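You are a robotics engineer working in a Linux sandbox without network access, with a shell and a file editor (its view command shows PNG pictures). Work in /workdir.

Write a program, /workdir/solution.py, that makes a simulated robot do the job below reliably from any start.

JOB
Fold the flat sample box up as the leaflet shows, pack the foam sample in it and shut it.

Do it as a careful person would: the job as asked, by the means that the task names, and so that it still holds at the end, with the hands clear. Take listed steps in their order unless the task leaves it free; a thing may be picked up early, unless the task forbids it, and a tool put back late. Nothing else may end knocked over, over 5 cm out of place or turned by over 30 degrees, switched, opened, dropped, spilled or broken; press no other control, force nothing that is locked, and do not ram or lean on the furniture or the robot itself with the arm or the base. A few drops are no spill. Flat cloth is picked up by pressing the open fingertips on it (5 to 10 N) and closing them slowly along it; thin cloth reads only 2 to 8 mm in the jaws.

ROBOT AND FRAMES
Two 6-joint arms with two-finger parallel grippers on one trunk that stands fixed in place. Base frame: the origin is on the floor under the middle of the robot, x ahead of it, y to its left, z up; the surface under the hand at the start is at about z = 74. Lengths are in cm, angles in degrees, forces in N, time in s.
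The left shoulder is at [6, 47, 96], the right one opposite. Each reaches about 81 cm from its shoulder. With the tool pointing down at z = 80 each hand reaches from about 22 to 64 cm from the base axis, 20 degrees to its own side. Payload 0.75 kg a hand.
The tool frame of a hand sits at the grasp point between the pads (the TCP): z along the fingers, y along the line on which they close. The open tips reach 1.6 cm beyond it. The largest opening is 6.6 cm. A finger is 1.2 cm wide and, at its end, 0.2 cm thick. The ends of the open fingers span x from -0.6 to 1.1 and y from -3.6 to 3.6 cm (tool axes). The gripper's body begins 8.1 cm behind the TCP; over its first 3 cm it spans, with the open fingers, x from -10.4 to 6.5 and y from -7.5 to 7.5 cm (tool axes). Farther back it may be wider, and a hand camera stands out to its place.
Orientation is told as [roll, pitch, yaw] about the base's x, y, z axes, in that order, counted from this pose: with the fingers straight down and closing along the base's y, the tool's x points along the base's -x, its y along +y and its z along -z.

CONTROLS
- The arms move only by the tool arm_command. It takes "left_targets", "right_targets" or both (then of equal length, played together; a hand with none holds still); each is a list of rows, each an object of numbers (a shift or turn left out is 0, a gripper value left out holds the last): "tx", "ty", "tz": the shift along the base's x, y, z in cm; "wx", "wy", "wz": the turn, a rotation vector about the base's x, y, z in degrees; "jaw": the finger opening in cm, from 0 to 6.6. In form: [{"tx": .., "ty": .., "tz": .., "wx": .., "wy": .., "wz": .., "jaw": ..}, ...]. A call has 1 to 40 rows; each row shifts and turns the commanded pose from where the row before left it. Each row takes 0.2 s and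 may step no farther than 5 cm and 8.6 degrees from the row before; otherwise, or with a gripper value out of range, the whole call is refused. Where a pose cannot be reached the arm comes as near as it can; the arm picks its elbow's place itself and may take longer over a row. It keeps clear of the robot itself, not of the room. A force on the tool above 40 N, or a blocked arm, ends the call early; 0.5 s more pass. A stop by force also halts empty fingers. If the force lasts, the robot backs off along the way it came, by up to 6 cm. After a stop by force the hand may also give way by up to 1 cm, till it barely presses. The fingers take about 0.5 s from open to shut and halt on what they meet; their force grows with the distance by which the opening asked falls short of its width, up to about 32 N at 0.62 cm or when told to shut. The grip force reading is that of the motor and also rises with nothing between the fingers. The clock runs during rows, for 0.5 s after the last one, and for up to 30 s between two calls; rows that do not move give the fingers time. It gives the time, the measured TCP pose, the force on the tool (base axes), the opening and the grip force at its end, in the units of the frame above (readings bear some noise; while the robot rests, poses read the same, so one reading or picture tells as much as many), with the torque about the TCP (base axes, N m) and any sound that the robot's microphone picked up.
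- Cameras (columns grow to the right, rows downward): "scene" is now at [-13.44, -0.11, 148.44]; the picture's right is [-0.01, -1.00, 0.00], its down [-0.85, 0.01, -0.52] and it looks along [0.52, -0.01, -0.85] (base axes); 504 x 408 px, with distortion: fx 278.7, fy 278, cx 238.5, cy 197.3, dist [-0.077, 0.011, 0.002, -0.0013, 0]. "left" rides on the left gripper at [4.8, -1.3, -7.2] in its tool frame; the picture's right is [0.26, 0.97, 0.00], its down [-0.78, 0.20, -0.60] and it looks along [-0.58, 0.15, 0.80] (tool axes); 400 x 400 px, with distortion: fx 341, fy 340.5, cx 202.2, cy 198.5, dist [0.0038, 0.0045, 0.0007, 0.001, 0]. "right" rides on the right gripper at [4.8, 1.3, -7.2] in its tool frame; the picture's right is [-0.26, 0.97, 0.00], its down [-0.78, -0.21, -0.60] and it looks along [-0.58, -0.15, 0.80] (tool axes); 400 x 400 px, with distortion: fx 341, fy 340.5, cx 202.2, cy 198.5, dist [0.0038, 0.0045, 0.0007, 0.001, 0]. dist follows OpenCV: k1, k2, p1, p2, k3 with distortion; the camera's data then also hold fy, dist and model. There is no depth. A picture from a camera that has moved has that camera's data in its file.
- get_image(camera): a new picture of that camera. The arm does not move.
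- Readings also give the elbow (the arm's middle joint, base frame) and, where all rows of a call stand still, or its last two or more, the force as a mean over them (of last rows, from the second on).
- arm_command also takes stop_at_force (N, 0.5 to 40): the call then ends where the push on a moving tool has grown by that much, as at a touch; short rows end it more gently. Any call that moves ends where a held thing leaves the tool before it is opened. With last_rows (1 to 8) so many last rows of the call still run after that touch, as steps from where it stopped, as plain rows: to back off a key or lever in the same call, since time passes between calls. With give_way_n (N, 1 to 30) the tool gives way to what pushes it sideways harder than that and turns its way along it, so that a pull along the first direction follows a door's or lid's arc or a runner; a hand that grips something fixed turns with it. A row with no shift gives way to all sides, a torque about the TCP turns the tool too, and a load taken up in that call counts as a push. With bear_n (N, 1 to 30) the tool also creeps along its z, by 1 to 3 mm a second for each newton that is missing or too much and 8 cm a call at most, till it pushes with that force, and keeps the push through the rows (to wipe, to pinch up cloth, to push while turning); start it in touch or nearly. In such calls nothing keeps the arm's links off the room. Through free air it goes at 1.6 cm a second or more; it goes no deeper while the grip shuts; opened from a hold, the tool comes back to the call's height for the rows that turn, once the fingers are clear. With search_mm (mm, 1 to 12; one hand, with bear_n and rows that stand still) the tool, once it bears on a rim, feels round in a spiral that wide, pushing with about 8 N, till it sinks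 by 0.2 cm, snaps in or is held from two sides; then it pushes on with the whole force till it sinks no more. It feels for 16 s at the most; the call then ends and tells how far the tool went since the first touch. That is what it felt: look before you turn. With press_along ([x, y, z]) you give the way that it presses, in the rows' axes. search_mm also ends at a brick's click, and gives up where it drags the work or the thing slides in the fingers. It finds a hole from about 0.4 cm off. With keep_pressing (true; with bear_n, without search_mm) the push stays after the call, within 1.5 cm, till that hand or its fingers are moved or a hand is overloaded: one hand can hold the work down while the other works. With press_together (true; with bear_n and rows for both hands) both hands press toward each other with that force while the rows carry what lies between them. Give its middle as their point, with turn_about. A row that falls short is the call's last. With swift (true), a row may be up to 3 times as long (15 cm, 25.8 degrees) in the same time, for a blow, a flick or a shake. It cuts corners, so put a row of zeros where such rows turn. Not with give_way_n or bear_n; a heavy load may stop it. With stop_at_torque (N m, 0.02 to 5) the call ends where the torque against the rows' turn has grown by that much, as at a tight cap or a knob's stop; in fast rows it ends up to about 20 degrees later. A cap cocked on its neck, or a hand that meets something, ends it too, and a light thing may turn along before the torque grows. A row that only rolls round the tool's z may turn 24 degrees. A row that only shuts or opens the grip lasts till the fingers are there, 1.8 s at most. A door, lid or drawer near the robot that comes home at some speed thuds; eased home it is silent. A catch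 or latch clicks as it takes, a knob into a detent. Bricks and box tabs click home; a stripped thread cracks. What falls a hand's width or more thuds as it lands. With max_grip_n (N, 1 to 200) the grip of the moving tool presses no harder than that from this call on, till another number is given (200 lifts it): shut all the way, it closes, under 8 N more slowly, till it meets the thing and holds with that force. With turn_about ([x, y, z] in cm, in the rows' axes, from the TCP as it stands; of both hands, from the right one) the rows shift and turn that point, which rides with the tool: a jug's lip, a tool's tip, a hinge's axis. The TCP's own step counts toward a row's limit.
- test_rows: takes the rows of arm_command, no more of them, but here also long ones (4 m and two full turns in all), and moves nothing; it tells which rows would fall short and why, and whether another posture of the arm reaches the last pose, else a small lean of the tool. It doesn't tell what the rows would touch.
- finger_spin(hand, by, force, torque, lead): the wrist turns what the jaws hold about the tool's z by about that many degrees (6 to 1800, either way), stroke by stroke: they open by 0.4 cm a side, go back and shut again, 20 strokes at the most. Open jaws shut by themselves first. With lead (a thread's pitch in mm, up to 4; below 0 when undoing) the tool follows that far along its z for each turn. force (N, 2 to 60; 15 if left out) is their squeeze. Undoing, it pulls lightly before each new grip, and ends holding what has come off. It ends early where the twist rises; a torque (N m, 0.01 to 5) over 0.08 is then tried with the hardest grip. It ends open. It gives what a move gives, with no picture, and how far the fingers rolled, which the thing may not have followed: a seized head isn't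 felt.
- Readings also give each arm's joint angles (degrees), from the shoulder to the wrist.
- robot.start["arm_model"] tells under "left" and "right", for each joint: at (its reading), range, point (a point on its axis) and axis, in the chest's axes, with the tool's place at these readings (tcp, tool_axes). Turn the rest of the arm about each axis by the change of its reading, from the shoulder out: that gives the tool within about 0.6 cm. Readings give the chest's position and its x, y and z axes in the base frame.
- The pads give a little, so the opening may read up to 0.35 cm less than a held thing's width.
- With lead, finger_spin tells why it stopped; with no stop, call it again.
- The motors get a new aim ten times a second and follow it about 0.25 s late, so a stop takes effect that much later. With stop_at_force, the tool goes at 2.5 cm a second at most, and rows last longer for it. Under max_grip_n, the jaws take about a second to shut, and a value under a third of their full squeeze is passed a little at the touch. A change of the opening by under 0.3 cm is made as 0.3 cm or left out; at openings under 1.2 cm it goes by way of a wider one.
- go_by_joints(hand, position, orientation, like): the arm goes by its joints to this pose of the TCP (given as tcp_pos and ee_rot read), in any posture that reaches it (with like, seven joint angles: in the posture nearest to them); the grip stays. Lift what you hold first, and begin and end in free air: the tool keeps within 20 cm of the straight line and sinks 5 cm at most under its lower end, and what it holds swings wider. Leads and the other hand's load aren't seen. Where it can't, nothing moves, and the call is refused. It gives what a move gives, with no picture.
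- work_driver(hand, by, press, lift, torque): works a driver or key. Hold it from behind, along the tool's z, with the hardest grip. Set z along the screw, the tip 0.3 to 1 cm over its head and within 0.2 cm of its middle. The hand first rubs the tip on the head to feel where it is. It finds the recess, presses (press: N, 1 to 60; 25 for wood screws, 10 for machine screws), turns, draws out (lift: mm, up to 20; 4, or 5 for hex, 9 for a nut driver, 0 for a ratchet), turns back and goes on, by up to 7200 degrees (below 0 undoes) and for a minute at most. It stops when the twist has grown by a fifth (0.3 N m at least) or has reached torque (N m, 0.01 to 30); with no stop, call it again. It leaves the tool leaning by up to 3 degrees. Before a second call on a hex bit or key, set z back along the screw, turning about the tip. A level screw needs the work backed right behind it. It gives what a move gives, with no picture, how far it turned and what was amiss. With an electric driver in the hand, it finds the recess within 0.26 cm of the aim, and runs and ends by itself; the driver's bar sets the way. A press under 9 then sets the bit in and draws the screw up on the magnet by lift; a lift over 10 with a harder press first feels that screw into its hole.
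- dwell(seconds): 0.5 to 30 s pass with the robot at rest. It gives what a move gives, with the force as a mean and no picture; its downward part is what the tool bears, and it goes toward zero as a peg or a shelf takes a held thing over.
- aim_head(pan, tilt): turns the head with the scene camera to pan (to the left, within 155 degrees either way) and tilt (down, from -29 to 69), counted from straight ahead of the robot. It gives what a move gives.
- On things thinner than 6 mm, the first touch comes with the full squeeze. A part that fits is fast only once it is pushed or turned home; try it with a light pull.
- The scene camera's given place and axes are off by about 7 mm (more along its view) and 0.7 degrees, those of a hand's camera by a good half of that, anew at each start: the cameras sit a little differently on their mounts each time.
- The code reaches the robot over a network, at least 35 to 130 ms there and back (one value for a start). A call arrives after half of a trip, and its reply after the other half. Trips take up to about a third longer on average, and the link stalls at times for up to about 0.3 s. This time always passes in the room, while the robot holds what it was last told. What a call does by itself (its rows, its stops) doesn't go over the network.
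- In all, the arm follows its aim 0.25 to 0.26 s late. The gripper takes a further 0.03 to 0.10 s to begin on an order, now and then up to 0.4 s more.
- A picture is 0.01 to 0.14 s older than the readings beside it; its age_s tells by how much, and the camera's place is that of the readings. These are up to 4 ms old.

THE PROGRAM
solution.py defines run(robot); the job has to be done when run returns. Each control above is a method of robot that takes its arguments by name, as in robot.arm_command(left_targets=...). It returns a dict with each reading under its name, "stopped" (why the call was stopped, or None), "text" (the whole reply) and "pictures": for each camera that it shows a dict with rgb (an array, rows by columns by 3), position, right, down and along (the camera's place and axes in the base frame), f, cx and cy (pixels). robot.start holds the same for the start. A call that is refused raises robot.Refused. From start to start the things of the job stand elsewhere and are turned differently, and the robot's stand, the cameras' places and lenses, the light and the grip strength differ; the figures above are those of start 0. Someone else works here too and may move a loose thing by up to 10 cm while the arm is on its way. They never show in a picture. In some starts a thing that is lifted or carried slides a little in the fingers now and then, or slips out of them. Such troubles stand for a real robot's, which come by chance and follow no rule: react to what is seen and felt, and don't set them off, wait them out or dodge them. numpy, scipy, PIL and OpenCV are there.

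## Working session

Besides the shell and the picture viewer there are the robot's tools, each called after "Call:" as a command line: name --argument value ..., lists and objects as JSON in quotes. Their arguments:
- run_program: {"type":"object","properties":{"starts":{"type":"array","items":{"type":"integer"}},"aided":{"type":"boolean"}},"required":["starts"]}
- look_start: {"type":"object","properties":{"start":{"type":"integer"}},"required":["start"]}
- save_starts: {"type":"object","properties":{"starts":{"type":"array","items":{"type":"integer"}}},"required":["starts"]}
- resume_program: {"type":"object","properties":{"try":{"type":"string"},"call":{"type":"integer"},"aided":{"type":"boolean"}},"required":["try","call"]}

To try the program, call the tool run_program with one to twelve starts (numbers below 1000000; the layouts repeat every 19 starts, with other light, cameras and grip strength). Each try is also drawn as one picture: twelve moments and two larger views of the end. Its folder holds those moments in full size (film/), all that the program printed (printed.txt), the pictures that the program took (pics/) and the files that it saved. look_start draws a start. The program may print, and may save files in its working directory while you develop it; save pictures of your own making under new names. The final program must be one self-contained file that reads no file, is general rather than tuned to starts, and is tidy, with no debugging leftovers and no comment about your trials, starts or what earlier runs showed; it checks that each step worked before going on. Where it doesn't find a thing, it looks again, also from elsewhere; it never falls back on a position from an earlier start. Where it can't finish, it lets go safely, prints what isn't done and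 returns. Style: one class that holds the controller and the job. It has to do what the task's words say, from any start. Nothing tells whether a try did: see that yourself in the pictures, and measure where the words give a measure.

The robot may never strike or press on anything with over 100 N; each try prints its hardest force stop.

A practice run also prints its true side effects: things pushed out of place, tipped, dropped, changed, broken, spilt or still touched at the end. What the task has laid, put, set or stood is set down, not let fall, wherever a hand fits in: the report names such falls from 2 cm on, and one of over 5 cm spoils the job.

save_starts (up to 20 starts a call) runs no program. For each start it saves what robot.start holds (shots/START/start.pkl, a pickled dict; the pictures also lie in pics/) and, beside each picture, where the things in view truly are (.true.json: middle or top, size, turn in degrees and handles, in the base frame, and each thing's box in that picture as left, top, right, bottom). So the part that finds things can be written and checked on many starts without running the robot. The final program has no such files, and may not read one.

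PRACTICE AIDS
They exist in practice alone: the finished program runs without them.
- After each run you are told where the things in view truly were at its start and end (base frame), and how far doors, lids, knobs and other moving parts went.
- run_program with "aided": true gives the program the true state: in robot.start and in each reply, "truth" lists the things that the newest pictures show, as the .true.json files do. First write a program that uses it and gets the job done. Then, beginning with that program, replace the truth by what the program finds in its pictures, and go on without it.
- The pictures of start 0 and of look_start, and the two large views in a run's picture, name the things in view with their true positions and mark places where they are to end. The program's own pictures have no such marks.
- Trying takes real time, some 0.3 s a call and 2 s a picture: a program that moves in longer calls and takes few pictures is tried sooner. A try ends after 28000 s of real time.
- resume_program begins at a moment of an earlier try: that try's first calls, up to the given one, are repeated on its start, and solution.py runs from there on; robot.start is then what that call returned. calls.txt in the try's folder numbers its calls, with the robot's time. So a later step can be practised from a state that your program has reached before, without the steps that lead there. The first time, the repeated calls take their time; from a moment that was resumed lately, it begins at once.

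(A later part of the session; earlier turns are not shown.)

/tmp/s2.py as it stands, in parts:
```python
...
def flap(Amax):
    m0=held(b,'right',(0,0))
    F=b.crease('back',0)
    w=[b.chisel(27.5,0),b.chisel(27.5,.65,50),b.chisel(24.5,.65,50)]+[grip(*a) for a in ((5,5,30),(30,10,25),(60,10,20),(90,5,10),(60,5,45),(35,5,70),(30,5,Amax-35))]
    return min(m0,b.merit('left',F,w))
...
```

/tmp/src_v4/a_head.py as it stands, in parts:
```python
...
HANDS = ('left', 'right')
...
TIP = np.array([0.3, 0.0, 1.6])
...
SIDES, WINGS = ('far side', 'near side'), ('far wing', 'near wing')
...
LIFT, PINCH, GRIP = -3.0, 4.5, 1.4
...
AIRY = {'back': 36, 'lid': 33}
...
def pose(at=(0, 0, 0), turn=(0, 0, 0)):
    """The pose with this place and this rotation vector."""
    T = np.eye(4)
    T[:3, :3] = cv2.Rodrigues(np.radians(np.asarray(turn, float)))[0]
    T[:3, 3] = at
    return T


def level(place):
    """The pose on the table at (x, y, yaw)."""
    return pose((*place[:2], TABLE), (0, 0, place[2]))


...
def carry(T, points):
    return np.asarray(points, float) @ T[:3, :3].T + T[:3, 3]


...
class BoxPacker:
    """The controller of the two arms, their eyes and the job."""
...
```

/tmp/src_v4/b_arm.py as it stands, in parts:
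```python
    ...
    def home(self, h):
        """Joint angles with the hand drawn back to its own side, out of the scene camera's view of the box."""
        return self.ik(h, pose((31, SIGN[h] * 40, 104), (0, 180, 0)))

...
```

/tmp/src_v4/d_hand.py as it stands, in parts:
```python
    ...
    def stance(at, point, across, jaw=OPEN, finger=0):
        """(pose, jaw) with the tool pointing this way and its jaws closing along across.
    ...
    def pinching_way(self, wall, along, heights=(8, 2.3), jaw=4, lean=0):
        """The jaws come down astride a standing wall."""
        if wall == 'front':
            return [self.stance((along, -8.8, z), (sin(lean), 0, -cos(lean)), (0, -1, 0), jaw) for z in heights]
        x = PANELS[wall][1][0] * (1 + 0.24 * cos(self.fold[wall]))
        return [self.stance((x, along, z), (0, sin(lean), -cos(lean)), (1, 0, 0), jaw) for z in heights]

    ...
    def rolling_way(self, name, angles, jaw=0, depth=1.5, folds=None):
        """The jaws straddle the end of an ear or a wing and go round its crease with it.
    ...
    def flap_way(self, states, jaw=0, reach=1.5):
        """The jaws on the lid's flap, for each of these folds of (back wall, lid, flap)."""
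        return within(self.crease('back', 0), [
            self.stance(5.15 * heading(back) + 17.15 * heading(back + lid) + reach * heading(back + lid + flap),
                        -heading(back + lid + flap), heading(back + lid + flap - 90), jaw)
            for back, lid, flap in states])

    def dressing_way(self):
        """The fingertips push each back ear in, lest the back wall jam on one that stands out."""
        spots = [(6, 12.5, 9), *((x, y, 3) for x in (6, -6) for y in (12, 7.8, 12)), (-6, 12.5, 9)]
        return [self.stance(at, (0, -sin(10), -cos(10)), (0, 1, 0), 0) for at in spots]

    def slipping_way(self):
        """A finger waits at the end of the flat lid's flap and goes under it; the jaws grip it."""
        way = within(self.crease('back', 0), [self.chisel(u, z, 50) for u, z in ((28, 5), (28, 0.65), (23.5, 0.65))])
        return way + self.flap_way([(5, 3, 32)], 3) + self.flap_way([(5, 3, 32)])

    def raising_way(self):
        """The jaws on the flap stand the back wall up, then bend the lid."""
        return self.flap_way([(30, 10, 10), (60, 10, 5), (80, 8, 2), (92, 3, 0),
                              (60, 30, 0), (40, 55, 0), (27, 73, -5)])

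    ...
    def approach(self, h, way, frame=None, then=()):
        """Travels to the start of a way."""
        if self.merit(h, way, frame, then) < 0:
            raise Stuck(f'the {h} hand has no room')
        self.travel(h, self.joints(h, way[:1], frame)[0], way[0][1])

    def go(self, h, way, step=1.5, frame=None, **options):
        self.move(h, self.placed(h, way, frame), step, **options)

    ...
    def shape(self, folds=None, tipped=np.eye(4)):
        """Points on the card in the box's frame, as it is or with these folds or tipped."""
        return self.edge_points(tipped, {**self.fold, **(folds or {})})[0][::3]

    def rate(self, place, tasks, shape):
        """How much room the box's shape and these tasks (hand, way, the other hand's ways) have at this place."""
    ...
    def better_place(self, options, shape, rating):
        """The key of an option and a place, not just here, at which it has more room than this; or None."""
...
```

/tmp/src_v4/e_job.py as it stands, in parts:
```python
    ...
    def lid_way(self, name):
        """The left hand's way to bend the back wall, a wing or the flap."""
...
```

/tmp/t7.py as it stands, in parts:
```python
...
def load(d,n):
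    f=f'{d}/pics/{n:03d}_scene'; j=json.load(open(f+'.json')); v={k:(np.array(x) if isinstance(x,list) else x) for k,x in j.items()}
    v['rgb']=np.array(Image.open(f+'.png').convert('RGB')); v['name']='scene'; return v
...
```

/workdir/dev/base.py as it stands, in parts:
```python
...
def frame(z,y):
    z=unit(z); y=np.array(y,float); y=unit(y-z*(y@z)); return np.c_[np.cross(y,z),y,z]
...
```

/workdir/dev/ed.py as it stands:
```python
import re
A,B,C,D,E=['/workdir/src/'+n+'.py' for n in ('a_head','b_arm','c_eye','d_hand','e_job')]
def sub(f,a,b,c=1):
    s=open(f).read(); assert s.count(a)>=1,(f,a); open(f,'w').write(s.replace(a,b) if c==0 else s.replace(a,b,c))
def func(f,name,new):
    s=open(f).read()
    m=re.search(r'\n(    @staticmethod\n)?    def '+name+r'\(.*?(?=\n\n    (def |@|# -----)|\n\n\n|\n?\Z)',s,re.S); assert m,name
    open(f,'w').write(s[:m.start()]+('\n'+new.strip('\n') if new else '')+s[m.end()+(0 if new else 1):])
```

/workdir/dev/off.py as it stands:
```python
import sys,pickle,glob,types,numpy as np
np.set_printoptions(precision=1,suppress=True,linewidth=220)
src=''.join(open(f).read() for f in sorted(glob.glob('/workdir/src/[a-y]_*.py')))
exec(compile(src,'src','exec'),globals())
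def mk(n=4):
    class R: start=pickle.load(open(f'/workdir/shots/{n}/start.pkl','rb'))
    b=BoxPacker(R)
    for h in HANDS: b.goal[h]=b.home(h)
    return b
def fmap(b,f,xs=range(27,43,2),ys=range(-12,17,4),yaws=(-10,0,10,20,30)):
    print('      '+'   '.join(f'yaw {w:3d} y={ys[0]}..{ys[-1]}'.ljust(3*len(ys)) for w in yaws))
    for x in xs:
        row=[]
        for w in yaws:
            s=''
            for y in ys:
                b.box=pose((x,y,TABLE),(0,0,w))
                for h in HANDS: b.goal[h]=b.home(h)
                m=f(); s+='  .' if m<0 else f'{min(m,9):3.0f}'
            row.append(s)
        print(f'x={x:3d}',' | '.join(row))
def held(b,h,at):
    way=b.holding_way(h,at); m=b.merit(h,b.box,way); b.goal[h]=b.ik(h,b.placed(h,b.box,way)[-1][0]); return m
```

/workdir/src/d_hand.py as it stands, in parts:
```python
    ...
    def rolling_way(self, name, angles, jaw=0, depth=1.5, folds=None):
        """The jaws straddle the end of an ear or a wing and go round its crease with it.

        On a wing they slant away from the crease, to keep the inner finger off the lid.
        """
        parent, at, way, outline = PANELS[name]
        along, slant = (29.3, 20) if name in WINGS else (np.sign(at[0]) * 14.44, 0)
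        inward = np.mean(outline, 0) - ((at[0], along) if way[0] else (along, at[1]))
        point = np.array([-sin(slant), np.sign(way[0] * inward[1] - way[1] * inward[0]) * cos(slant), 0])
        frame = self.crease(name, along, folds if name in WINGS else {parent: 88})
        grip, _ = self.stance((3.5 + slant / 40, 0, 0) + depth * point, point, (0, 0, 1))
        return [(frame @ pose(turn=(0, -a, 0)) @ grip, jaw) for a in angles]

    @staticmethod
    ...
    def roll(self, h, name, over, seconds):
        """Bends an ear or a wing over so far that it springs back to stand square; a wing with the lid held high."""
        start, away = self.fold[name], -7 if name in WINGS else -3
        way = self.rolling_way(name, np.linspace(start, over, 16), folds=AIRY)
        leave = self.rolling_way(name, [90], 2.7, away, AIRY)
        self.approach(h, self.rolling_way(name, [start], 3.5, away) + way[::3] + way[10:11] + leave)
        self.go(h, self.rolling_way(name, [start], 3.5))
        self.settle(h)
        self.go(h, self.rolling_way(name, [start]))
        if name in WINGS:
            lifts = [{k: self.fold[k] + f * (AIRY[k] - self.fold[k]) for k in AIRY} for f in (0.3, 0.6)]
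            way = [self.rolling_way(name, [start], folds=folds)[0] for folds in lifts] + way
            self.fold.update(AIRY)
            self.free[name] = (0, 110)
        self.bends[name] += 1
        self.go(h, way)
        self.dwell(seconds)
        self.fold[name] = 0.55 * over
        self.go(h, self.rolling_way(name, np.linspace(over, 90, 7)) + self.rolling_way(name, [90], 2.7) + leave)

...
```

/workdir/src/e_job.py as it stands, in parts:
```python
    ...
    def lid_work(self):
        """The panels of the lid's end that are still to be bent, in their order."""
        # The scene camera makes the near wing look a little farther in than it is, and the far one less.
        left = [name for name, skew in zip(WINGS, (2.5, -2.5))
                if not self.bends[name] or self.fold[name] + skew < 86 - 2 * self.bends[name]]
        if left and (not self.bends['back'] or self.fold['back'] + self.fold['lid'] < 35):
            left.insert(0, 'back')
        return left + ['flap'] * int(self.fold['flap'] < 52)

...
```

View /tmp/a.png

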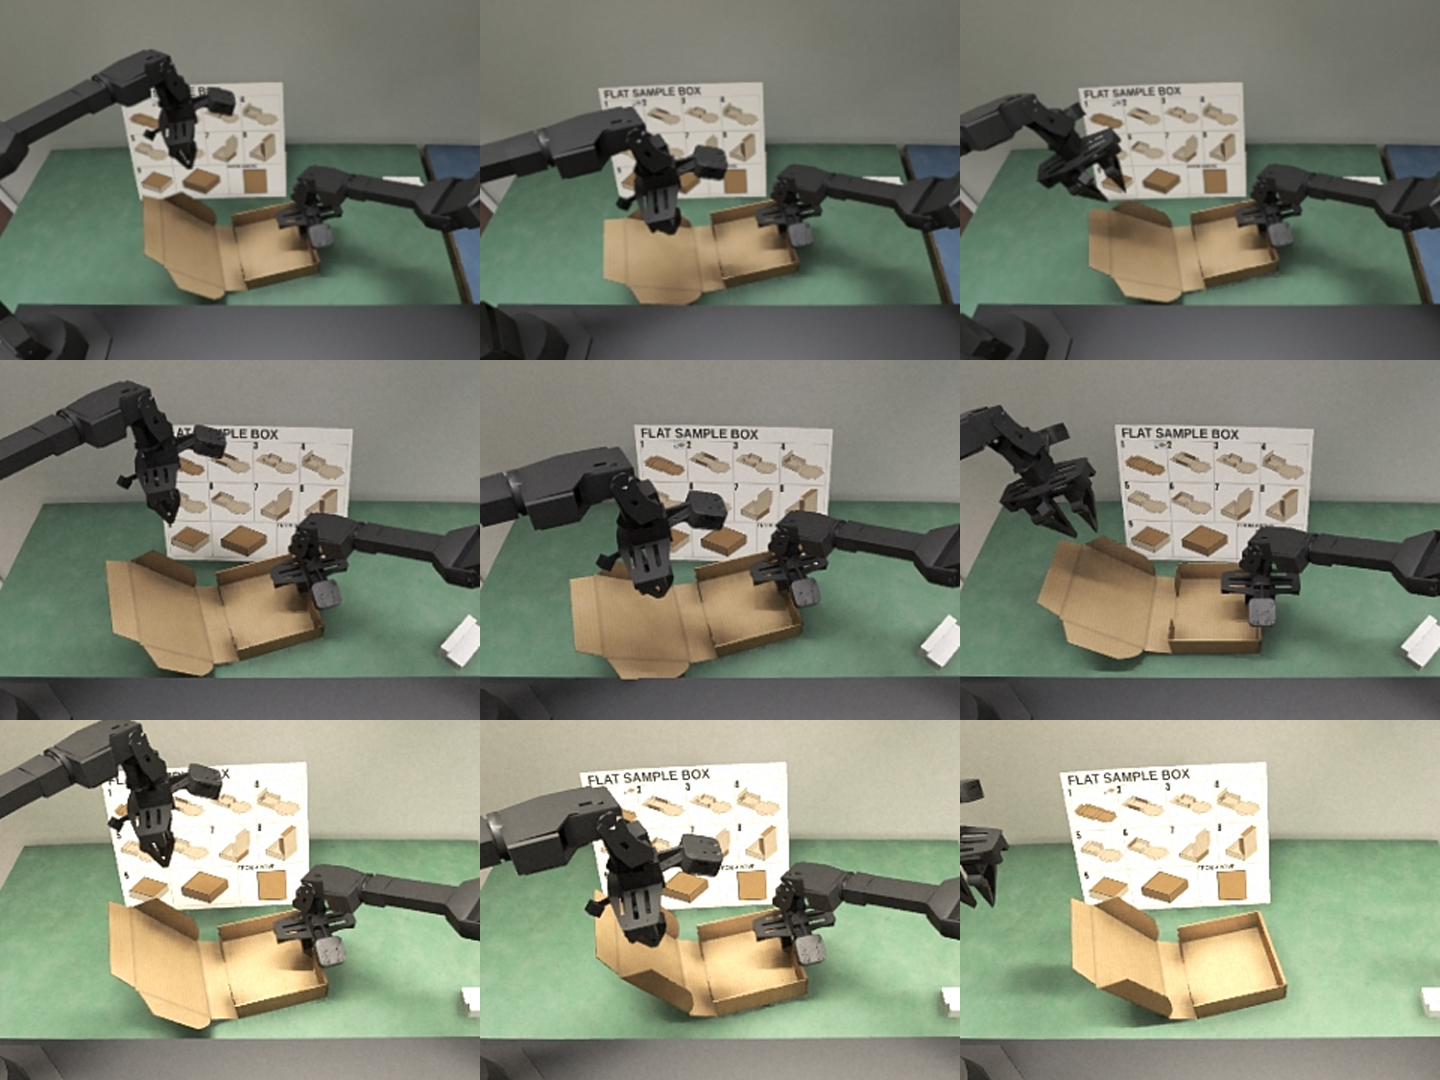

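```bash
cd /workdir && cat > /tmp/e5.py <<'E'
exec(open('/workdir/dev/ed.py').read())
func(E,'lid_way','''    def lid_way(self, name):
        """The left hand's way to bend the back wall, a wing or the flap."""
        lid = [self.fold[panel] for panel in ('back', 'lid', 'flap')]
        if name in WINGS:
            start, now = [self.fold[name]], None if self.bends['back'] else AIRY
            return [self.rolling_way(name, start, 3.5, -7, now) + self.rolling_way(name, start, 3.5, folds=now)
                    + self.rolling_way(name, np.linspace(*start, 170, 6), folds=AIRY)
                    + self.rolling_way(name, [130, 90], 2.7, -7, AIRY)]
        if name == 'flap':
            return [self.flap_way([(35, 32, 0)], 4, 7) + self.flap_way([(20, 2, a) for a in (0, 60, 124)], 0, 2.2)]
        return [self.dressing_way(), self.slipping_way() + self.raising_way()]
''')
E
cat > /tmp/t8.py <<'E'
exec(open('/workdir/dev/off.py').read())
import time
for r in ('093_start273','093_start12'):
  b=BoxPacker.__new__(BoxPacker); b.__dict__.update(pickle.load(open(f'/workdir/runs/{r}/ck_prepare_lid.pkl','rb'))); b.mishaps=[]
  grip=b.pinching_way('front',0,(8,GRIP))
  for back,lid,name in ((8,28,'near wing'),(3,20,'near wing'),(8,28,'far wing'),(26,30,'near wing')):
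    b.box=level((35,0,0)); b.fold.update({'back':back,'lid':lid,'near wing':10,'far wing':88 if name[0]=='n' else 0}); b.bends.update({'back':1})
    for h in HANDS: b.goal[h]=b.home(h)
    t=time.time(); p=b.better_place({'lid':[('right',grip,b.lid_way(name))]},np.r_[b.shape(),b.shape(AIRY)],-50)
    print(r,back,lid,name,p,p and round(b.rate(p[1],[('right',grip,b.lid_way(name))],np.r_[b.shape(),b.shape(AIRY)]),1),round(time.time()-t),flush=True)
E
python3 /tmp/e5.py; (OMP_NUM_THREADS=1 python3 /tmp/t8.py > /tmp/t8.txt 2>&1 &); cat > solution.py <<'E'
def run(robot):
    def tell(o):
        print(o['left_tcp_pos'], o['left_opening'], o['left_joint angles'], {t['name'][16:]: (round(t['now']), t['centre']) for t in o.get('truth', []) if 'now' in t and ('lid' in t['name'] or 'back wall' in t['name'])})
    tell(robot.start)
    for c in ('scene', 'left'): tell(robot.get_image(camera=c))
    tell(robot.arm_command(left_targets=[{'jaw': 0}] * 3))
    for c in ('scene', 'left'): tell(robot.get_image(camera=c))
E
grep -n "def settle" -B2 -A22 src/b_arm.py; grep -n "def travel" -A45 src/b_arm.py
```

```text
166-        return carry(self.fk(h, self.goal[h]), TIP) - carry(self.tool(h), TIP)
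167-
168:    def settle(self, h):
169-        for _ in range(3):
170-            if np.linalg.norm(self.miss(h)) > 0.13:
171-                self.play(h, [(self.goal[h], self.jaw[h])])
172-
173-    # ------------------------------------------------------------------ keeping clear
174-
175-    def balls(self, h, q, jaw):
176-        """Centres and radii of balls that cover the fingers (the first eight), the gripper and the arm."""
177-        T, shoulder, elbow, wrist = self.chain(h, np.atleast_2d(q))
178-        fingers = [(TIP[0], s * (jaw / 2 + 0.1 + 0.17 * d), TIP[2] - d, 0.4 + 0.26 * d)
179-                   for d in (0.5, 2, 4, 6.5) for s in (1, -1)]
180-        local = np.r_[fingers, BODY]
181-        hand = local[:, :3] @ np.swapaxes(T[:, :3, :3], 1, 2) + T[:, None, :3, 3]
182-        arm = [wrist + f * (elbow - wrist) for f in (0.17, 0.35, 0.55, 0.78, 1)] + [(elbow + shoulder) / 2]
183-        return np.concatenate([hand, np.stack(arm, 1)], 1), np.r_[local[:, 3], [3.8] * len(arm)]
184-
185-    def room(self, h, q, jaw=OPEN, other=None, transit=False):
186-        """The least gap to the furniture and the robot itself; in transit also to the box and the foam."""
187-        centres, radii = self.balls(h, q, jaw)
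188-        gaps = [(centres[..., 2] - TABLE - radii)[:, 0 if transit else 8:], self.leaflet_gap(centres) - radii]
189-        if not transit:
190-            gaps.append(self.on_table(centres[:, :2][centres[:, :2, 2] < TABLE + 0.8]) + 1)
256:    def travel(self, h, q, jaw=None):
257-        """Moves through free air, where all that play and sag do not explain is an error in the aim."""
258-        self.play(h, [(p, self.jaw[h] if jaw is None else jaw) for p in self.route(h, q)])
259-        self.aim[h], self.bias[h] = self.q[h] + self.slack[h] - self.sag(h, self.q[h]), np.zeros(6)
```

Call:
resume_program --try "094_start281" --call 367 --aided true

```text
start 281: the program crashed; ended at 854 s after 1 calls; force stops 0; side effects: sample box front is still touched; sample box inner is still touched; sample box left dust is still touched; picture: runs/095_start281/film.png
truly, at the start (base frame, cm): flat sample box middle [35.1, 24.2, 74.1], turned -8.0 degrees; foam sample middle [35.6, -9.3, 75.7], turned -56.0 degrees; flat sample box inside top [35.2, 24.3, 74.2], turned -8.0 degrees; flat sample box inner wall middle [32.9, 7.2, 74.1], turned to -0.0 degrees (shut 90.0, open 0.0); flat sample box back wall middle [36.7, 35.7, 74.1], turned to -0.0 degrees (shut 90.0, open 0.0); flat sample box wall top middle [33.2, 9.9, 74.1], turned to -0.0 degrees (shut 90.0, open 0.0); flat sample box front wall middle [33.6, 12.7, 74.1], turned to -0.0 degrees (shut 90.0, open 0.0); flat sample box right back ear middle [48.7, 34.0, 74.1], turned to 0.0 degrees (shut 90.0, open 0.0); flat sample box right side middle [47.2, 22.6, 74.1], turned to 0.0 degrees (shut 90.0, open 0.0); flat sample box left back ear middle [24.6, 37.2, 74.1], turned to 0.0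 degrees (shut 90.0, open 0.0); flat sample box right front ear middle [45.7, 11.1, 74.1], turned to -0.0 degrees (shut 90.0, open 0.0); flat sample box left side middle [23.0, 25.8, 74.1], turned to 0.0 degrees (shut 90.0, open 0.0); flat sample box lid middle [38.2, 46.8, 74.1], turned to 0.0 degrees (shut 90.0, open 0.0); flat sample box left front ear middle [21.5, 14.3, 74.1], turned to -0.0 degrees (shut 90.0, open 0.0); flat sample box right lid wing middle [49.4, 45.7, 74.1], turned to 0.0 degrees (shut 90.0, open 0.0); flat sample box left lid wing middle [27.0, 48.7, 74.1], turned to 0.0 degrees (shut 90.0, open 0.0)
truly, at the end (base frame, cm): flat sample box middle [37.9, 6.6, 74.8], turned 14.0 degrees; foam sample middle [59.3, -29.6, 75.7], turned -90.0 degrees; flat sample box inside top [37.9, 6.7, 74.9], turned 14.0 degrees; flat sample box front wall middle [39.9, -2.1, 77.6], turned to 89.5 degrees (shut 90.0, open 0.0); flat sample box inner wall middle [39.8, -1.7, 77.7], turned to 90.7 degrees (shut 90.0, open 0.0); flat sample box wall top middle [39.8, -1.9, 80.2], turned to 89.8 degrees (shut 90.0, open 0.0); flat sample box left lid wing middle [22.5, 20.6, 83.5], turned to 12.7 degrees (shut 90.0, open 0.0); flat sample box left side middle [28.5, 4.3, 77.0], turned to 89.3 degrees (shut 90.0, open 0.0); flat sample box right side middle [47.1, 8.9, 77.8], turned to 89.9 degrees (shut 90.0, open 0.0); flat sample box lid flap middle [32.0, 27.8, 93.2], turned to -3.2 degrees (shut 90.0, open 0.0); flat sample box lid middle [33.4, 23.5, 83.4], turned to 54.6 degrees (shut 90.0, open 0.0); flat sample box right back ear middle [42.4, 16.8, 77.4], turned to 88.0 degrees (shut 90.0, open 0.0); flat sample box back wall middle [35.2, 17.7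, 75.0], turned to 13.0 degrees (shut 90.0, open 0.0); flat sample box right lid wing middle [42.8, 24.0, 85.0], turned to 89.6 degrees (shut 90.0, open 0.0); leaflet for the sample box middle [65.1, 25.2, 87.3], turned -89.0 degrees
truly, parts that move: flat sample box inner wall turns from 90 (shut) to 0 (open) degrees: -0 at the start, -0 to 106.9 on the way, 90.7 at the end; flat sample box back wall turns from 90 (shut) to 0 (open) degrees: -0 at the start, -3.6 to 82.8 on the way, 13 at the end; flat sample box wall top turns from 90 (shut) to 0 (open) degrees: -0 at the start, -0 to 102.3 on the way, 89.8 at the end; flat sample box front wall turns from 90 (shut) to 0 (open) degrees: -0 at the start, -0.1 to 90.5 on the way, 89.5 at the end; flat sample box right back ear turns from 90 (shut) to 0 (open) degrees: 0 at the start, -13.9 to 156.5 on the way, 88 at the end; flat sample box right side turns from 90 (shut) to 0 (open) degrees: 0 at the start, 0 to 147.2 on the way, 89.9 at the end; flat sample box left back ear turns from 90 (shut) to 0 (open) degrees: 0 at the start, -24.1 to 157.5 on the way, 88.4 at the end; flat sample box right front ear turns from 90 (shut) to 0 (open) degrees: -0 at the start, -13.6 to 155.7 on the way, 89.6 at the end
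[18.2, 24.49, 89.51] 3.49 [76.8, -25.7, 0.0, 158.7, -57.2, 23.7, -26.3] {'left lid wing': (13, [22.5, 20.6, 83.4]), 'lid flap': (-3, [32.0, 27.9, 93.1]), 'lid': (55, [33.4, 23.6, 83.3]), 'back wall': (12, [35.2, 17.7, 75.0])}
Traceback (most recent call last):
  File "solution.py", line 5, in run
    for c in ('scene', 'left'): tell(robot.get_image(camera=c))
                                ~~~~^^^^^^^^^^^^^^^^^^^^^^^^^^^
  File "solution.py", line 3, in tell
    print(o['left_tcp_pos'], o['left_opening'], o['left_joint angles'], {t['name'][16:]: (round(t['now']), t['centre']) for t in o.get('truth', []) if 'now' in t and ('lid' in t['name'] or 'back wall' in t['name'])})
          ~^^^^^^^^^^^^^^^^
KeyError: 'left_tcp_pos'
```

```bash
cd /workdir; cp /tmp/final_v4.py solution.py; cat /tmp/t8.txt; ls runs/095_start281/pics runs/095_start281/film; python3 - <<'E'
import cv2,glob,numpy as np
fs=sorted(glob.glob('/workdir/runs/095_start281/pics/*.png')); ims=[]
for f in fs:
    im=cv2.imread(f); ims.append(cv2.resize(im[110:270,80:280],(750,600),interpolation=cv2.INTER_CUBIC) if 'scene' in f else cv2.resize(im,(600,600)))
print(fs); cv2.imwrite('/tmp/a.png',np.hstack(ims[:3]))
E
grep -n "def route" -A38 src/b_arm.py; sed -n 95,166p src/b_arm.py
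```

```text
093_start273 8 28 near wing ('lid', array([38.1,  4. , 23. ])) -0.2 5
093_start273 3 20 near wing ('lid', array([ 36.9, -15. ,  25. ])) -2.9 5
093_start273 8 28 far wing ('lid', array([43.1, -1.2, 27. ])) 3.5 2
093_start273 26 30 near wing ('lid', array([38.8,  1.8, 15. ])) 3.5 1
093_start12 8 28 near wing ('lid', array([37.5,  0. , 19. ])) -0.1 4
093_start12 3 20 near wing ('lid', array([ 36.9, -15. ,  25. ])) -2.8 3
093_start12 8 28 far wing ('lid', array([39.4,  1.8, 23. ])) 1.1 7
093_start12 26 30 near wing ('lid', array([36.9,  0.5, 11. ])) 3.5 1
runs/095_start281/film:
00_0s.png
01_27s.png
02_75s.png
03_115s.png
04_150s.png
05_197s.png
06_285s.png
07_371s.png
08_471s.png
09_586s.png
10_807s.png
11_854s.png

runs/095_start281/pics:
416_scene.json
416_scene.png
['/workdir/runs/095_start281/pics/416_scene.png']
233:    def route(self, h, q):
234-        """A way through free air to these joint angles, over the top or by way of home if need be."""
235-        def raised(p, by):
236-            T = self.fk(h, p)
237-            T[:3, 3] += by * unit([0, 0, 1] - T[:3, 2])
238-            return self.ik(h, T)
239-
240-        start = self.goal[h]
241-        need = min(2.0, self.room(h, start, self.jaw[h], transit=True), self.room(h, q, self.jaw[h], transit=True))
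242-        vias = [[]] + [[raised(start, by), raised(q, by)] for by in (4, 9, 16)]
243-        vias += [[raised(start, by), self.home(h), raised(q, by)] for by in (5, 12)]
244-        best = None
245-        for via in vias:
246-            steps = self.sweep([start, *via, q])
247-            gap = min([self.room(h, steps, self.jaw[h], transit=True)] + [self.leeway(h, p, 8) for p in via])
248-            if gap > need - 0.3:
249-                return steps
250-            if best is None or gap > best[0]:
251-                best = gap, steps
252-        if best[0] < min(0, need - 1):
253-            raise Stuck(f'the {h} hand finds no free way')
254-        return best[1]
255-
256-    def travel(self, h, q, jaw=None):
257-        """Moves through free air, where all that play and sag do not explain is an error in the aim."""
258-        self.play(h, [(p, self.jaw[h] if jaw is None else jaw) for p in self.route(h, q)])
259-        self.aim[h], self.bias[h] = self.q[h] + self.slack[h] - self.sag(h, self.q[h]), np.zeros(6)
            old, new = self.fk(h, [self.aim[h], aim])
            step = np.r_[new[:3, 3] - old[:3, 3], turn_of(new[:3, :3] @ old[:3, :3].T)]
            parts = int(max(np.linalg.norm(step[:3]) / 4.95, np.linalg.norm(step[3:]) / 8.5)) + 1
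            row = dict(zip(('tx', 'ty', 'tz', 'wx', 'wy', 'wz'), map(float, step / parts)))
            if jaw != self.jaw[h]:
                row['jaw'] = float(jaw)
            rows.append([row] * parts)
            self.aim[h], self.goal[h], self.jaw[h] = aim, goal, jaw
        return rows, went

    def play(self, h, steps, **options):
        """Plays a list of (joint angles, jaw), and learns from where the joints end."""
        done = 0
        while done < len(steps):
            groups, went = self.rows_for(h, steps[done:done + 32])
            rows, owners = sum(groups, []), np.repeat(done + np.arange(len(groups)), [len(g) for g in groups])
            done += len(groups)
            for i in range(0, len(rows), 40):
                try:
                    reply = self.robot.arm_command(**{f'{h}_targets': rows[i:i + 40]}, **options)
                except self.robot.Refused as refusal:
                    self.restart_arm(h)
                    raise Stuck(f'a move was refused: {refusal}') from None
                self.note(reply, h if i + 40 >= len(rows) else None, went)
                trouble = reply['stopped'] or ('short by' in reply['text'] and 'out of reach')
                if not trouble:
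                    continue
                self.restart_arm(h)
                if 'force' in trouble:
                    self.restart_arm(OTHER[h])
                if 'left the tool' not in trouble or h in self.carrying:
                    raise Stuck(f'a move ended early: {trouble}')
                # Jaws that only brushed or squashed something: the move goes on.
                done = owners[i + int(re.search(r'stopped in row (\d+)', reply['text'])[1]) - 1]
                self.jaw[h] = None
                break

    def note(self, reading, moved=None, went=0):
        self.reading = reading
        self.clicks += ' '.join(re.findall('heard: (.*)', reading['text'])).count('click')
        for h in HANDS:
            self.q[h] = self.read_joints(h)
            if h == moved or h not in self.pressing:
                behind = self.aim[h] + self.sag(h, self.q[h]) + self.bias[h] - self.q[h]
                sliding = (np.abs(went) > 0.4) & (h == moved)
                self.slack[h] = np.where(sliding, self.slack[h], np.clip(behind, -PLAY, PLAY))
                if h == moved and h not in self.pressing:
                    self.bias[h] = np.clip(self.bias[h] + self.slack[h] - behind, -1.2, 1.2)

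    def dwell(self, seconds):
        self.note(self.robot.dwell(seconds=seconds))

    def line(self, h, way, step, start=None):
        """The steps along straight lines through the (pose, jaw) of this way."""
        T, jaw = start or (self.fk(h, self.goal[h]), self.jaw[h])
        poses, jaws = [], []
        for U, opening in way:
            shift, turn = U[:3, 3] - T[:3, 3], turn_of(U[:3, :3] @ T[:3, :3].T)
            count = int(max(np.linalg.norm(shift) / step, np.linalg.norm(turn) / 6)) + 1
            for f in np.arange(1, count + 1) / count:
                poses.append(pose(T[:3, 3] + f * shift, f * turn) @ pose(turn=turn_of(T)))
                jaws.append(opening if f == 1 else jaw + f * (opening - jaw))
            T, jaw = U, opening
        return list(zip(self.ik(h, poses), jaws))

    def move(self, h, way, step=1.5, **options):
        """Moves a hand along a way: a list of (pose, jaw)."""
        self.play(h, self.line(h, way, step), **options)

    def miss(self, h):
        """By how much the fingertips fall short of where they were sent."""
        return carry(self.fk(h, self.goal[h]), TIP) - carry(self.tool(h), TIP)
```

View /tmp/a.png

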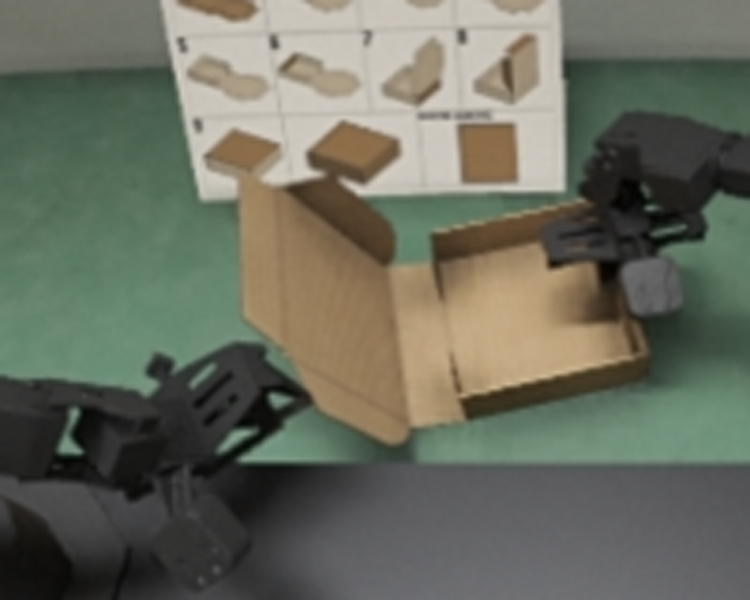

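```bash
cd /workdir && cat > /tmp/e6.py <<'E'
exec(open('/workdir/dev/ed.py').read())
sub(D,"""        On a wing they slant away from the crease, to keep the inner finger off the lid.
""","""        On a wing they slant away from the crease, to keep the inner finger off the lid, and where that lies low they
        point down more steeply than it does, to stay within the wrist's range.
""")
sub(D,"""        grip, _ = self.stance((3.5 + slant / 40, 0, 0) + depth * point, point, (0, 0, 1))
        return [(frame @ pose(turn=(0, -a, 0)) @ grip, jaw) for a in angles]
""","""        if name in WINGS:
            slope = sum((folds or self.fold)[panel] for panel in AIRY)
            frame[:3, :3] = pose(turn=(max(54 - slope, 0), 0, 0))[:3, :3] @ frame[:3, :3]
        grip, _ = self.stance((3.5 + slant / 40, 0, 0) + depth * point, point, (0, 0, 1))
        return [(frame @ pose(turn=(0, -a, 0)) @ grip, jaw) for a in angles]

    def straddling_way(self, name, folds=None):
        \"\"\"The angle at which the jaws take an ear or a wing, and their way to it; a flat wing lets them open wide.\"\"\"
        start, jaw, away = self.fold[name], 3.5, -7 if name in WINGS else -3
        if name in WINGS and start < 45:
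            # The scene camera makes the flat near wing look farther out than it is.
            start, jaw = start + 8 * (name == 'near wing'), 5.6
        return start, self.rolling_way(name, [start], jaw, away, folds) + self.rolling_way(name, [start], jaw, 1.5, folds)
""".replace("        return start, self.rolling_way(name, [start], jaw, away, folds) + self.rolling_way(name, [start], jaw, 1.5, folds)","        return start, [self.rolling_way(name, [start], jaw, depth, folds)[0] for depth in (away, 1.5)]"))
sub(D,"""        start, away = self.fold[name], -7 if name in WINGS else -3
        way = self.rolling_way(name, np.linspace(start, over, 16), folds=AIRY)
        leave = self.rolling_way(name, [90], 2.7, away, AIRY)
        self.approach(h, self.rolling_way(name, [start], 3.5, away) + way[::3] + way[10:11] + leave)
        self.go(h, self.rolling_way(name, [start], 3.5))
""","""        start, onto = self.straddling_way(name)
        way = self.rolling_way(name, np.linspace(start, over, 16), folds=AIRY)
        leave = self.rolling_way(name, [90], 2.7, -7 if name in WINGS else -3, AIRY)
        self.approach(h, onto[:1] + way[::3] + way[10:11] + leave)
        self.go(h, onto[1:])
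""")
func(E,'lid_way','''    def lid_way(self, name):
        """The left hand's way to bend the back wall, a wing or the flap."""
        if name in WINGS:
            start, onto = self.straddling_way(name, None if self.bends['back'] else AIRY)
            return [onto + self.rolling_way(name, np.linspace(start, 170, 6), folds=AIRY)
                    + self.rolling_way(name, [130, 90], 2.7, -7, AIRY)]
        if name == 'flap':
            return [self.flap_way([(35, 32, 0)], 4, 7) + self.flap_way([(20, 2, a) for a in (0, 60, 124)], 0, 2.2)]
        return [self.dressing_way(), self.slipping_way() + self.raising_way()]
''')
sub(E,"""        if left and (not self.bends['back'] or self.fold['back'] + self.fold['lid'] < 35):
""","""        low = self.fold['back'] + self.fold['lid'] < 35
        if left and self.bends['back'] < 1 + low:
""")
E
python3 /tmp/e6.py && cat src/*.py > solution.py && python3 -m py_compile solution.py && awk 'length>120' solution.py; cat > /tmp/t8.py <<'E'
exec(open('/workdir/dev/off.py').read())
r=sys.argv[1]
b=BoxPacker.__new__(BoxPacker); b.__dict__.update(pickle.load(open(f'/workdir/runs/{r}/ck_prepare_lid.pkl','rb'))); b.mishaps=[]
grip=b.pinching_way('front',0,(8,GRIP))
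for back,lid,name in ((6,27,'near wing'),(3,20,'near wing'),(8,28,'far wing'),(26,30,'near wing'),(26,30,'far wing')):
    b.box=level((35,0,0)); b.fold.update({'back':back,'lid':lid,'near wing':8,'far wing':88 if name[0]=='n' else 0}); b.bends.update({'back':1})
    for h in HANDS: b.goal[h]=b.home(h)
    S=np.r_[b.shape(),b.shape(AIRY)]; T=[('right',grip,b.lid_way(name))]; p=b.better_place({'lid':T},S,-50)
    print(r,back,lid,name,p[1],round(b.rate(p[1],T,S),1),carry(b.lid_way(name)[0][1][0],TIP),b.lid_way(name)[0][1][0][:3,2],flush=True)
E
export OMP_NUM_THREADS=1; timeout 60 python3 /tmp/t8.py 093_start273 & timeout 60 python3 /tmp/t8.py 093_start12; wait
```

```text
093_start273 6 27 near wing [ 46.2 -11.2  15. ] 1.5 [-12.6  25.2   8.4] [ 0.3 -0.5 -0.8]
093_start12 6 27 near wing [ 44.4 -12.   15. ] 0.5 [-12.6  25.2   8.4] [ 0.3 -0.5 -0.8]
093_start273 3 20 near wing [48.1 -2.  15. ] 0.3 [-12.6  26.5   5.8] [ 0.3 -0.5 -0.8]
093_start12 3 20 near wing [37.5  1.2 11. ] -0.0 [-12.6  26.5   5.8] [ 0.3 -0.5 -0.8]
093_start273 8 28 far wing [43.1 -1.2 27. ] 3.5 [12.7 25.5  8.6] [-0.3 -0.6 -0.8]
093_start273 26 30 near wing [38.8  1.8 13. ] 3.5 [-12.6  20.4  14.4] [ 0.3 -0.4 -0.8]
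093_start273 26 30 far wing [37.5 -2.2 15. ] 3.5 [12.7 21.2 13.9] [-0.3 -0.5 -0.8]
093_start12 8 28 far wing [39.4  1.8 23. ] 1.0 [12.7 25.5  8.6] [-0.3 -0.6 -0.8]
093_start12 26 30 near wing [37.5  2.5 11. ] 3.5 [-12.6  20.4  14.4] [ 0.3 -0.4 -0.8]
093_start12 26 30 far wing [40.  -9.5 29. ] 3.1 [12.7 21.2 13.9] [-0.3 -0.5 -0.8]
```

Call:
run_program --starts '[281,285]' --aided false

```text
start 281: the program ran to its end; ended at 1114 s after 471 calls; force stops 0; side effects: none; picture: runs/096_start281/film.png
truly, at the start (base frame, cm): flat sample box middle [35.1, 24.2, 74.1], turned -8.0 degrees; foam sample middle [35.6, -9.3, 75.7], turned -56.0 degrees; flat sample box inside top [35.2, 24.3, 74.2], turned -8.0 degrees; flat sample box inner wall middle [32.9, 7.2, 74.1], turned to -0.0 degrees (shut 90.0, open 0.0); flat sample box back wall middle [36.7, 35.7, 74.1], turned to -0.0 degrees (shut 90.0, open 0.0); flat sample box wall top middle [33.2, 9.9, 74.1], turned to -0.0 degrees (shut 90.0, open 0.0); flat sample box front wall middle [33.6, 12.7, 74.1], turned to -0.0 degrees (shut 90.0, open 0.0); flat sample box right back ear middle [48.7, 34.0, 74.1], turned to 0.0 degrees (shut 90.0, open 0.0); flat sample box right side middle [47.2, 22.6, 74.1], turned to 0.0 degrees (shut 90.0, open 0.0); flat sample box left back ear middle [24.6, 37.2, 74.1], turned to 0.0 degrees (shut 90.0, open 0.0); flat sample box right front ear middle [45.7, 11.1, 74.1], turned to -0.0 degrees (shut 90.0, open 0.0); flat sample box left side middle [23.0, 25.8, 74.1], turned to 0.0 degrees (shut 90.0, open 0.0); flat sample box lid middle [38.2, 46.8, 74.1], turned to 0.0 degrees (shut 90.0, open 0.0); flat sample box left front ear middle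 [21.5, 14.3, 74.1], turned to -0.0 degrees (shut 90.0, open 0.0); flat sample box right lid wing middle [49.4, 45.7, 74.1], turned to 0.0 degrees (shut 90.0, open 0.0); flat sample box left lid wing middle [27.0, 48.7, 74.1], turned to 0.0 degrees (shut 90.0, open 0.0)
truly, at the end (base frame, cm): flat sample box middle [38.7, 3.3, 74.1], turned 12.0 degrees; foam sample middle [38.7, 4.1, 75.9], turned -168.0 degrees; flat sample box inside top [38.7, 3.4, 74.2], turned 12.0 degrees; leaflet for the sample box middle [65.1, 25.2, 87.3], turned -89.0 degrees; yellow t-shirt middle [30.9, -73.9, 77.5], its own corners (two of the hem, then the upper outer ends) [[23.0, -73.4, 74.2], [30.6, -71.5, 74.1], [32.7, -83.8, 74.1], [24.9, -66.7, 74.3]], the middle of its top edge [40.2, -79.1, 74.2], 18% lying open; flat sample box left front ear middle [34.1, -6.7, 76.7], turned to 89.6 degrees (shut 90.0, open 0.0); flat sample box wall top middle [40.6, -5.3, 79.3], turned to 92.5 degrees (shut 90.0, open 0.0); flat sample box lid middle [38.6, 3.8, 79.2], turned to 92.7 degrees (shut 90.0, open 0.0)
truly, parts that move: flat sample box inner wall turns from 90 (shut) to 0 (open) degrees: -0 at the start, -0 to 106.9 on the way, 86.7 at the end; flat sample box back wall turns from 90 (shut) to 0 (open) degrees: -0 at the start, -7.5 to 87.3 on the way, 87.3 at the end; flat sample box wall top turns from 90 (shut) to 0 (open) degrees: -0 at the start, -0 to 99.2 on the way, 92.5 at the end; flat sample box front wall turns from 90 (shut) to 0 (open) degrees: -0 at the start, -0 to 90.6 on the way, 89.5 at the end; flat sample box right back ear turns from 90 (shut) to 0 (open) degrees: 0 at the start, -20.1 to 157 on the way, 89.5 at the end; flat sample box right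 side turns from 90 (shut) to 0 (open) degrees: 0 at the start, 0 to 146.5 on the way, 89.4 at the end; flat sample box left back ear turns from 90 (shut) to 0 (open) degrees: 0 at the start, -20.7 to 155.8 on the way, 87.5 at the end; flat sample box right front ear turns from 90 (shut) to 0 (open) degrees: -0 at the start, -20.2 to 156.1 on the way, 89.6 at the end
The box is folded, packed and shut.

start 285: the program ran to its end; ended at 1181 s after 510 calls; force stops 0; side effects: none; picture: runs/096_start285/film.png
truly, at the start (base frame, cm): flat sample box middle [31.4, 1.5, 74.1], turned -12.0 degrees; foam sample middle [34.4, -22.8, 75.8], turned 118.0 degrees; flat sample box inside top [31.5, 1.6, 74.2], turned -12.0 degrees; flat sample box right front ear middle [41.0, -12.4, 74.1], turned to -0.0 degrees (shut 90.0, open 0.0); flat sample box back wall middle [33.8, 12.8, 74.1], turned to -0.0 degrees (shut 90.0, open 0.0); flat sample box inner wall middle [27.9, -15.4, 74.1], turned to -0.0 degrees (shut 90.0, open 0.0); flat sample box wall top middle [28.5, -12.6, 74.1], turned to -0.0 degrees (shut 90.0, open 0.0); flat sample box front wall middle [29.1, -9.9, 74.1], turned to -0.0 degrees (shut 90.0, open 0.0); flat sample box right back ear middle [45.7, 10.2, 74.1], turned to 0.0 degrees (shut 90.0, open 0.0); flat sample box left back ear middle [21.9, 15.2, 74.1], turned to 0.0 degrees (shut 90.0, open 0.0); flat sample box lid middle [36.1, 23.8, 74.1], turned to 0.0 degrees (shut 90.0, open 0.0); flat sample box right side middle [43.4, -1.0, 74.1], turned to 0.0 degrees (shut 90.0, open 0.0); flat sample box left side middle [19.5, 4.0, 74.1], turned to 0.0 degrees (shut 90.0, open 0.0); flat sample box right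 lid wing middle [47.2, 21.8, 74.1], turned to 0.0 degrees (shut 90.0, open 0.0); leaflet for the sample box middle [61.8, 8.8, 87.3], turned -92.0 degrees; flat sample box left lid wing middle [25.1, 26.4, 74.1], turned to 0.0 degrees (shut 90.0, open 0.0)
truly, at the end (base frame, cm): flat sample box middle [36.7, -0.3, 74.1], turned 4.0 degrees; foam sample middle [36.3, 0.2, 75.9], turned -176.0 degrees; flat sample box inside top [36.7, -0.2, 74.2], turned 4.0 degrees; flat sample box wall top middle [37.3, -9.0, 79.3], turned to 94.8 degrees (shut 90.0, open 0.0); flat sample box left front ear middle [30.6, -9.4, 76.7], turned to 89.6 degrees (shut 90.0, open 0.0); flat sample box front wall middle [37.3, -9.2, 76.7], turned to 89.5 degrees (shut 90.0, open 0.0); flat sample box back wall middle [36.2, 8.8, 76.7], turned to 87.8 degrees (shut 90.0, open 0.0); flat sample box inner wall middle [37.3, -8.7, 76.7], turned to 84.4 degrees (shut 90.0, open 0.0); flat sample box right back ear middle [43.0, 8.9, 76.7], turned to 89.5 degrees (shut 90.0, open 0.0); flat sample box right front ear middle [44.0, -8.6, 76.7], turned to 89.6 degrees (shut 90.0, open 0.0)
truly, parts that move: flat sample box right front ear turns from 90 (shut) to 0 (open) degrees: -0 at the start, -18.1 to 155 on the way, 89.6 at the end; flat sample box back wall turns from 90 (shut) to 0 (open) degrees: -0 at the start, -1.9 to 90.5 on the way, 87.8 at the end; flat sample box inner wall turns from 90 (shut) to 0 (open) degrees: -0 at the start, -0 to 106.9 on the way, 84.4 at the end; flat sample box wall top turns from 90 (shut) to 0 (open) degrees: -0 at the start, -0 to 99.5 on the way, 94.8 at the end; flat sample box front wall turns from 90 (shut) to 0 (open) degrees: -0 at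 the start, -0 to 90.5 on the way, 89.5 at the end; flat sample box right back ear turns from 90 (shut) to 0 (open) degrees: 0 at the start, -18.1 to 155.6 on the way, 89.5 at the end; flat sample box left back ear turns from 90 (shut) to 0 (open) degrees: 0 at the start, -25.5 to 157.3 on the way, 88.6 at the end; flat sample box lid turns from 90 (shut) to 0 (open) degrees: 0 at the start, -5.3 to 94.2 on the way, 94.2 at the end
The box is folded, packed and shut.
```

```bash
cd /workdir && cp solution.py /tmp/final_v5.py && cp -r src /tmp/src_v5 && cat src/*.py | cmp - solution.py
```

```text
(no output)
```

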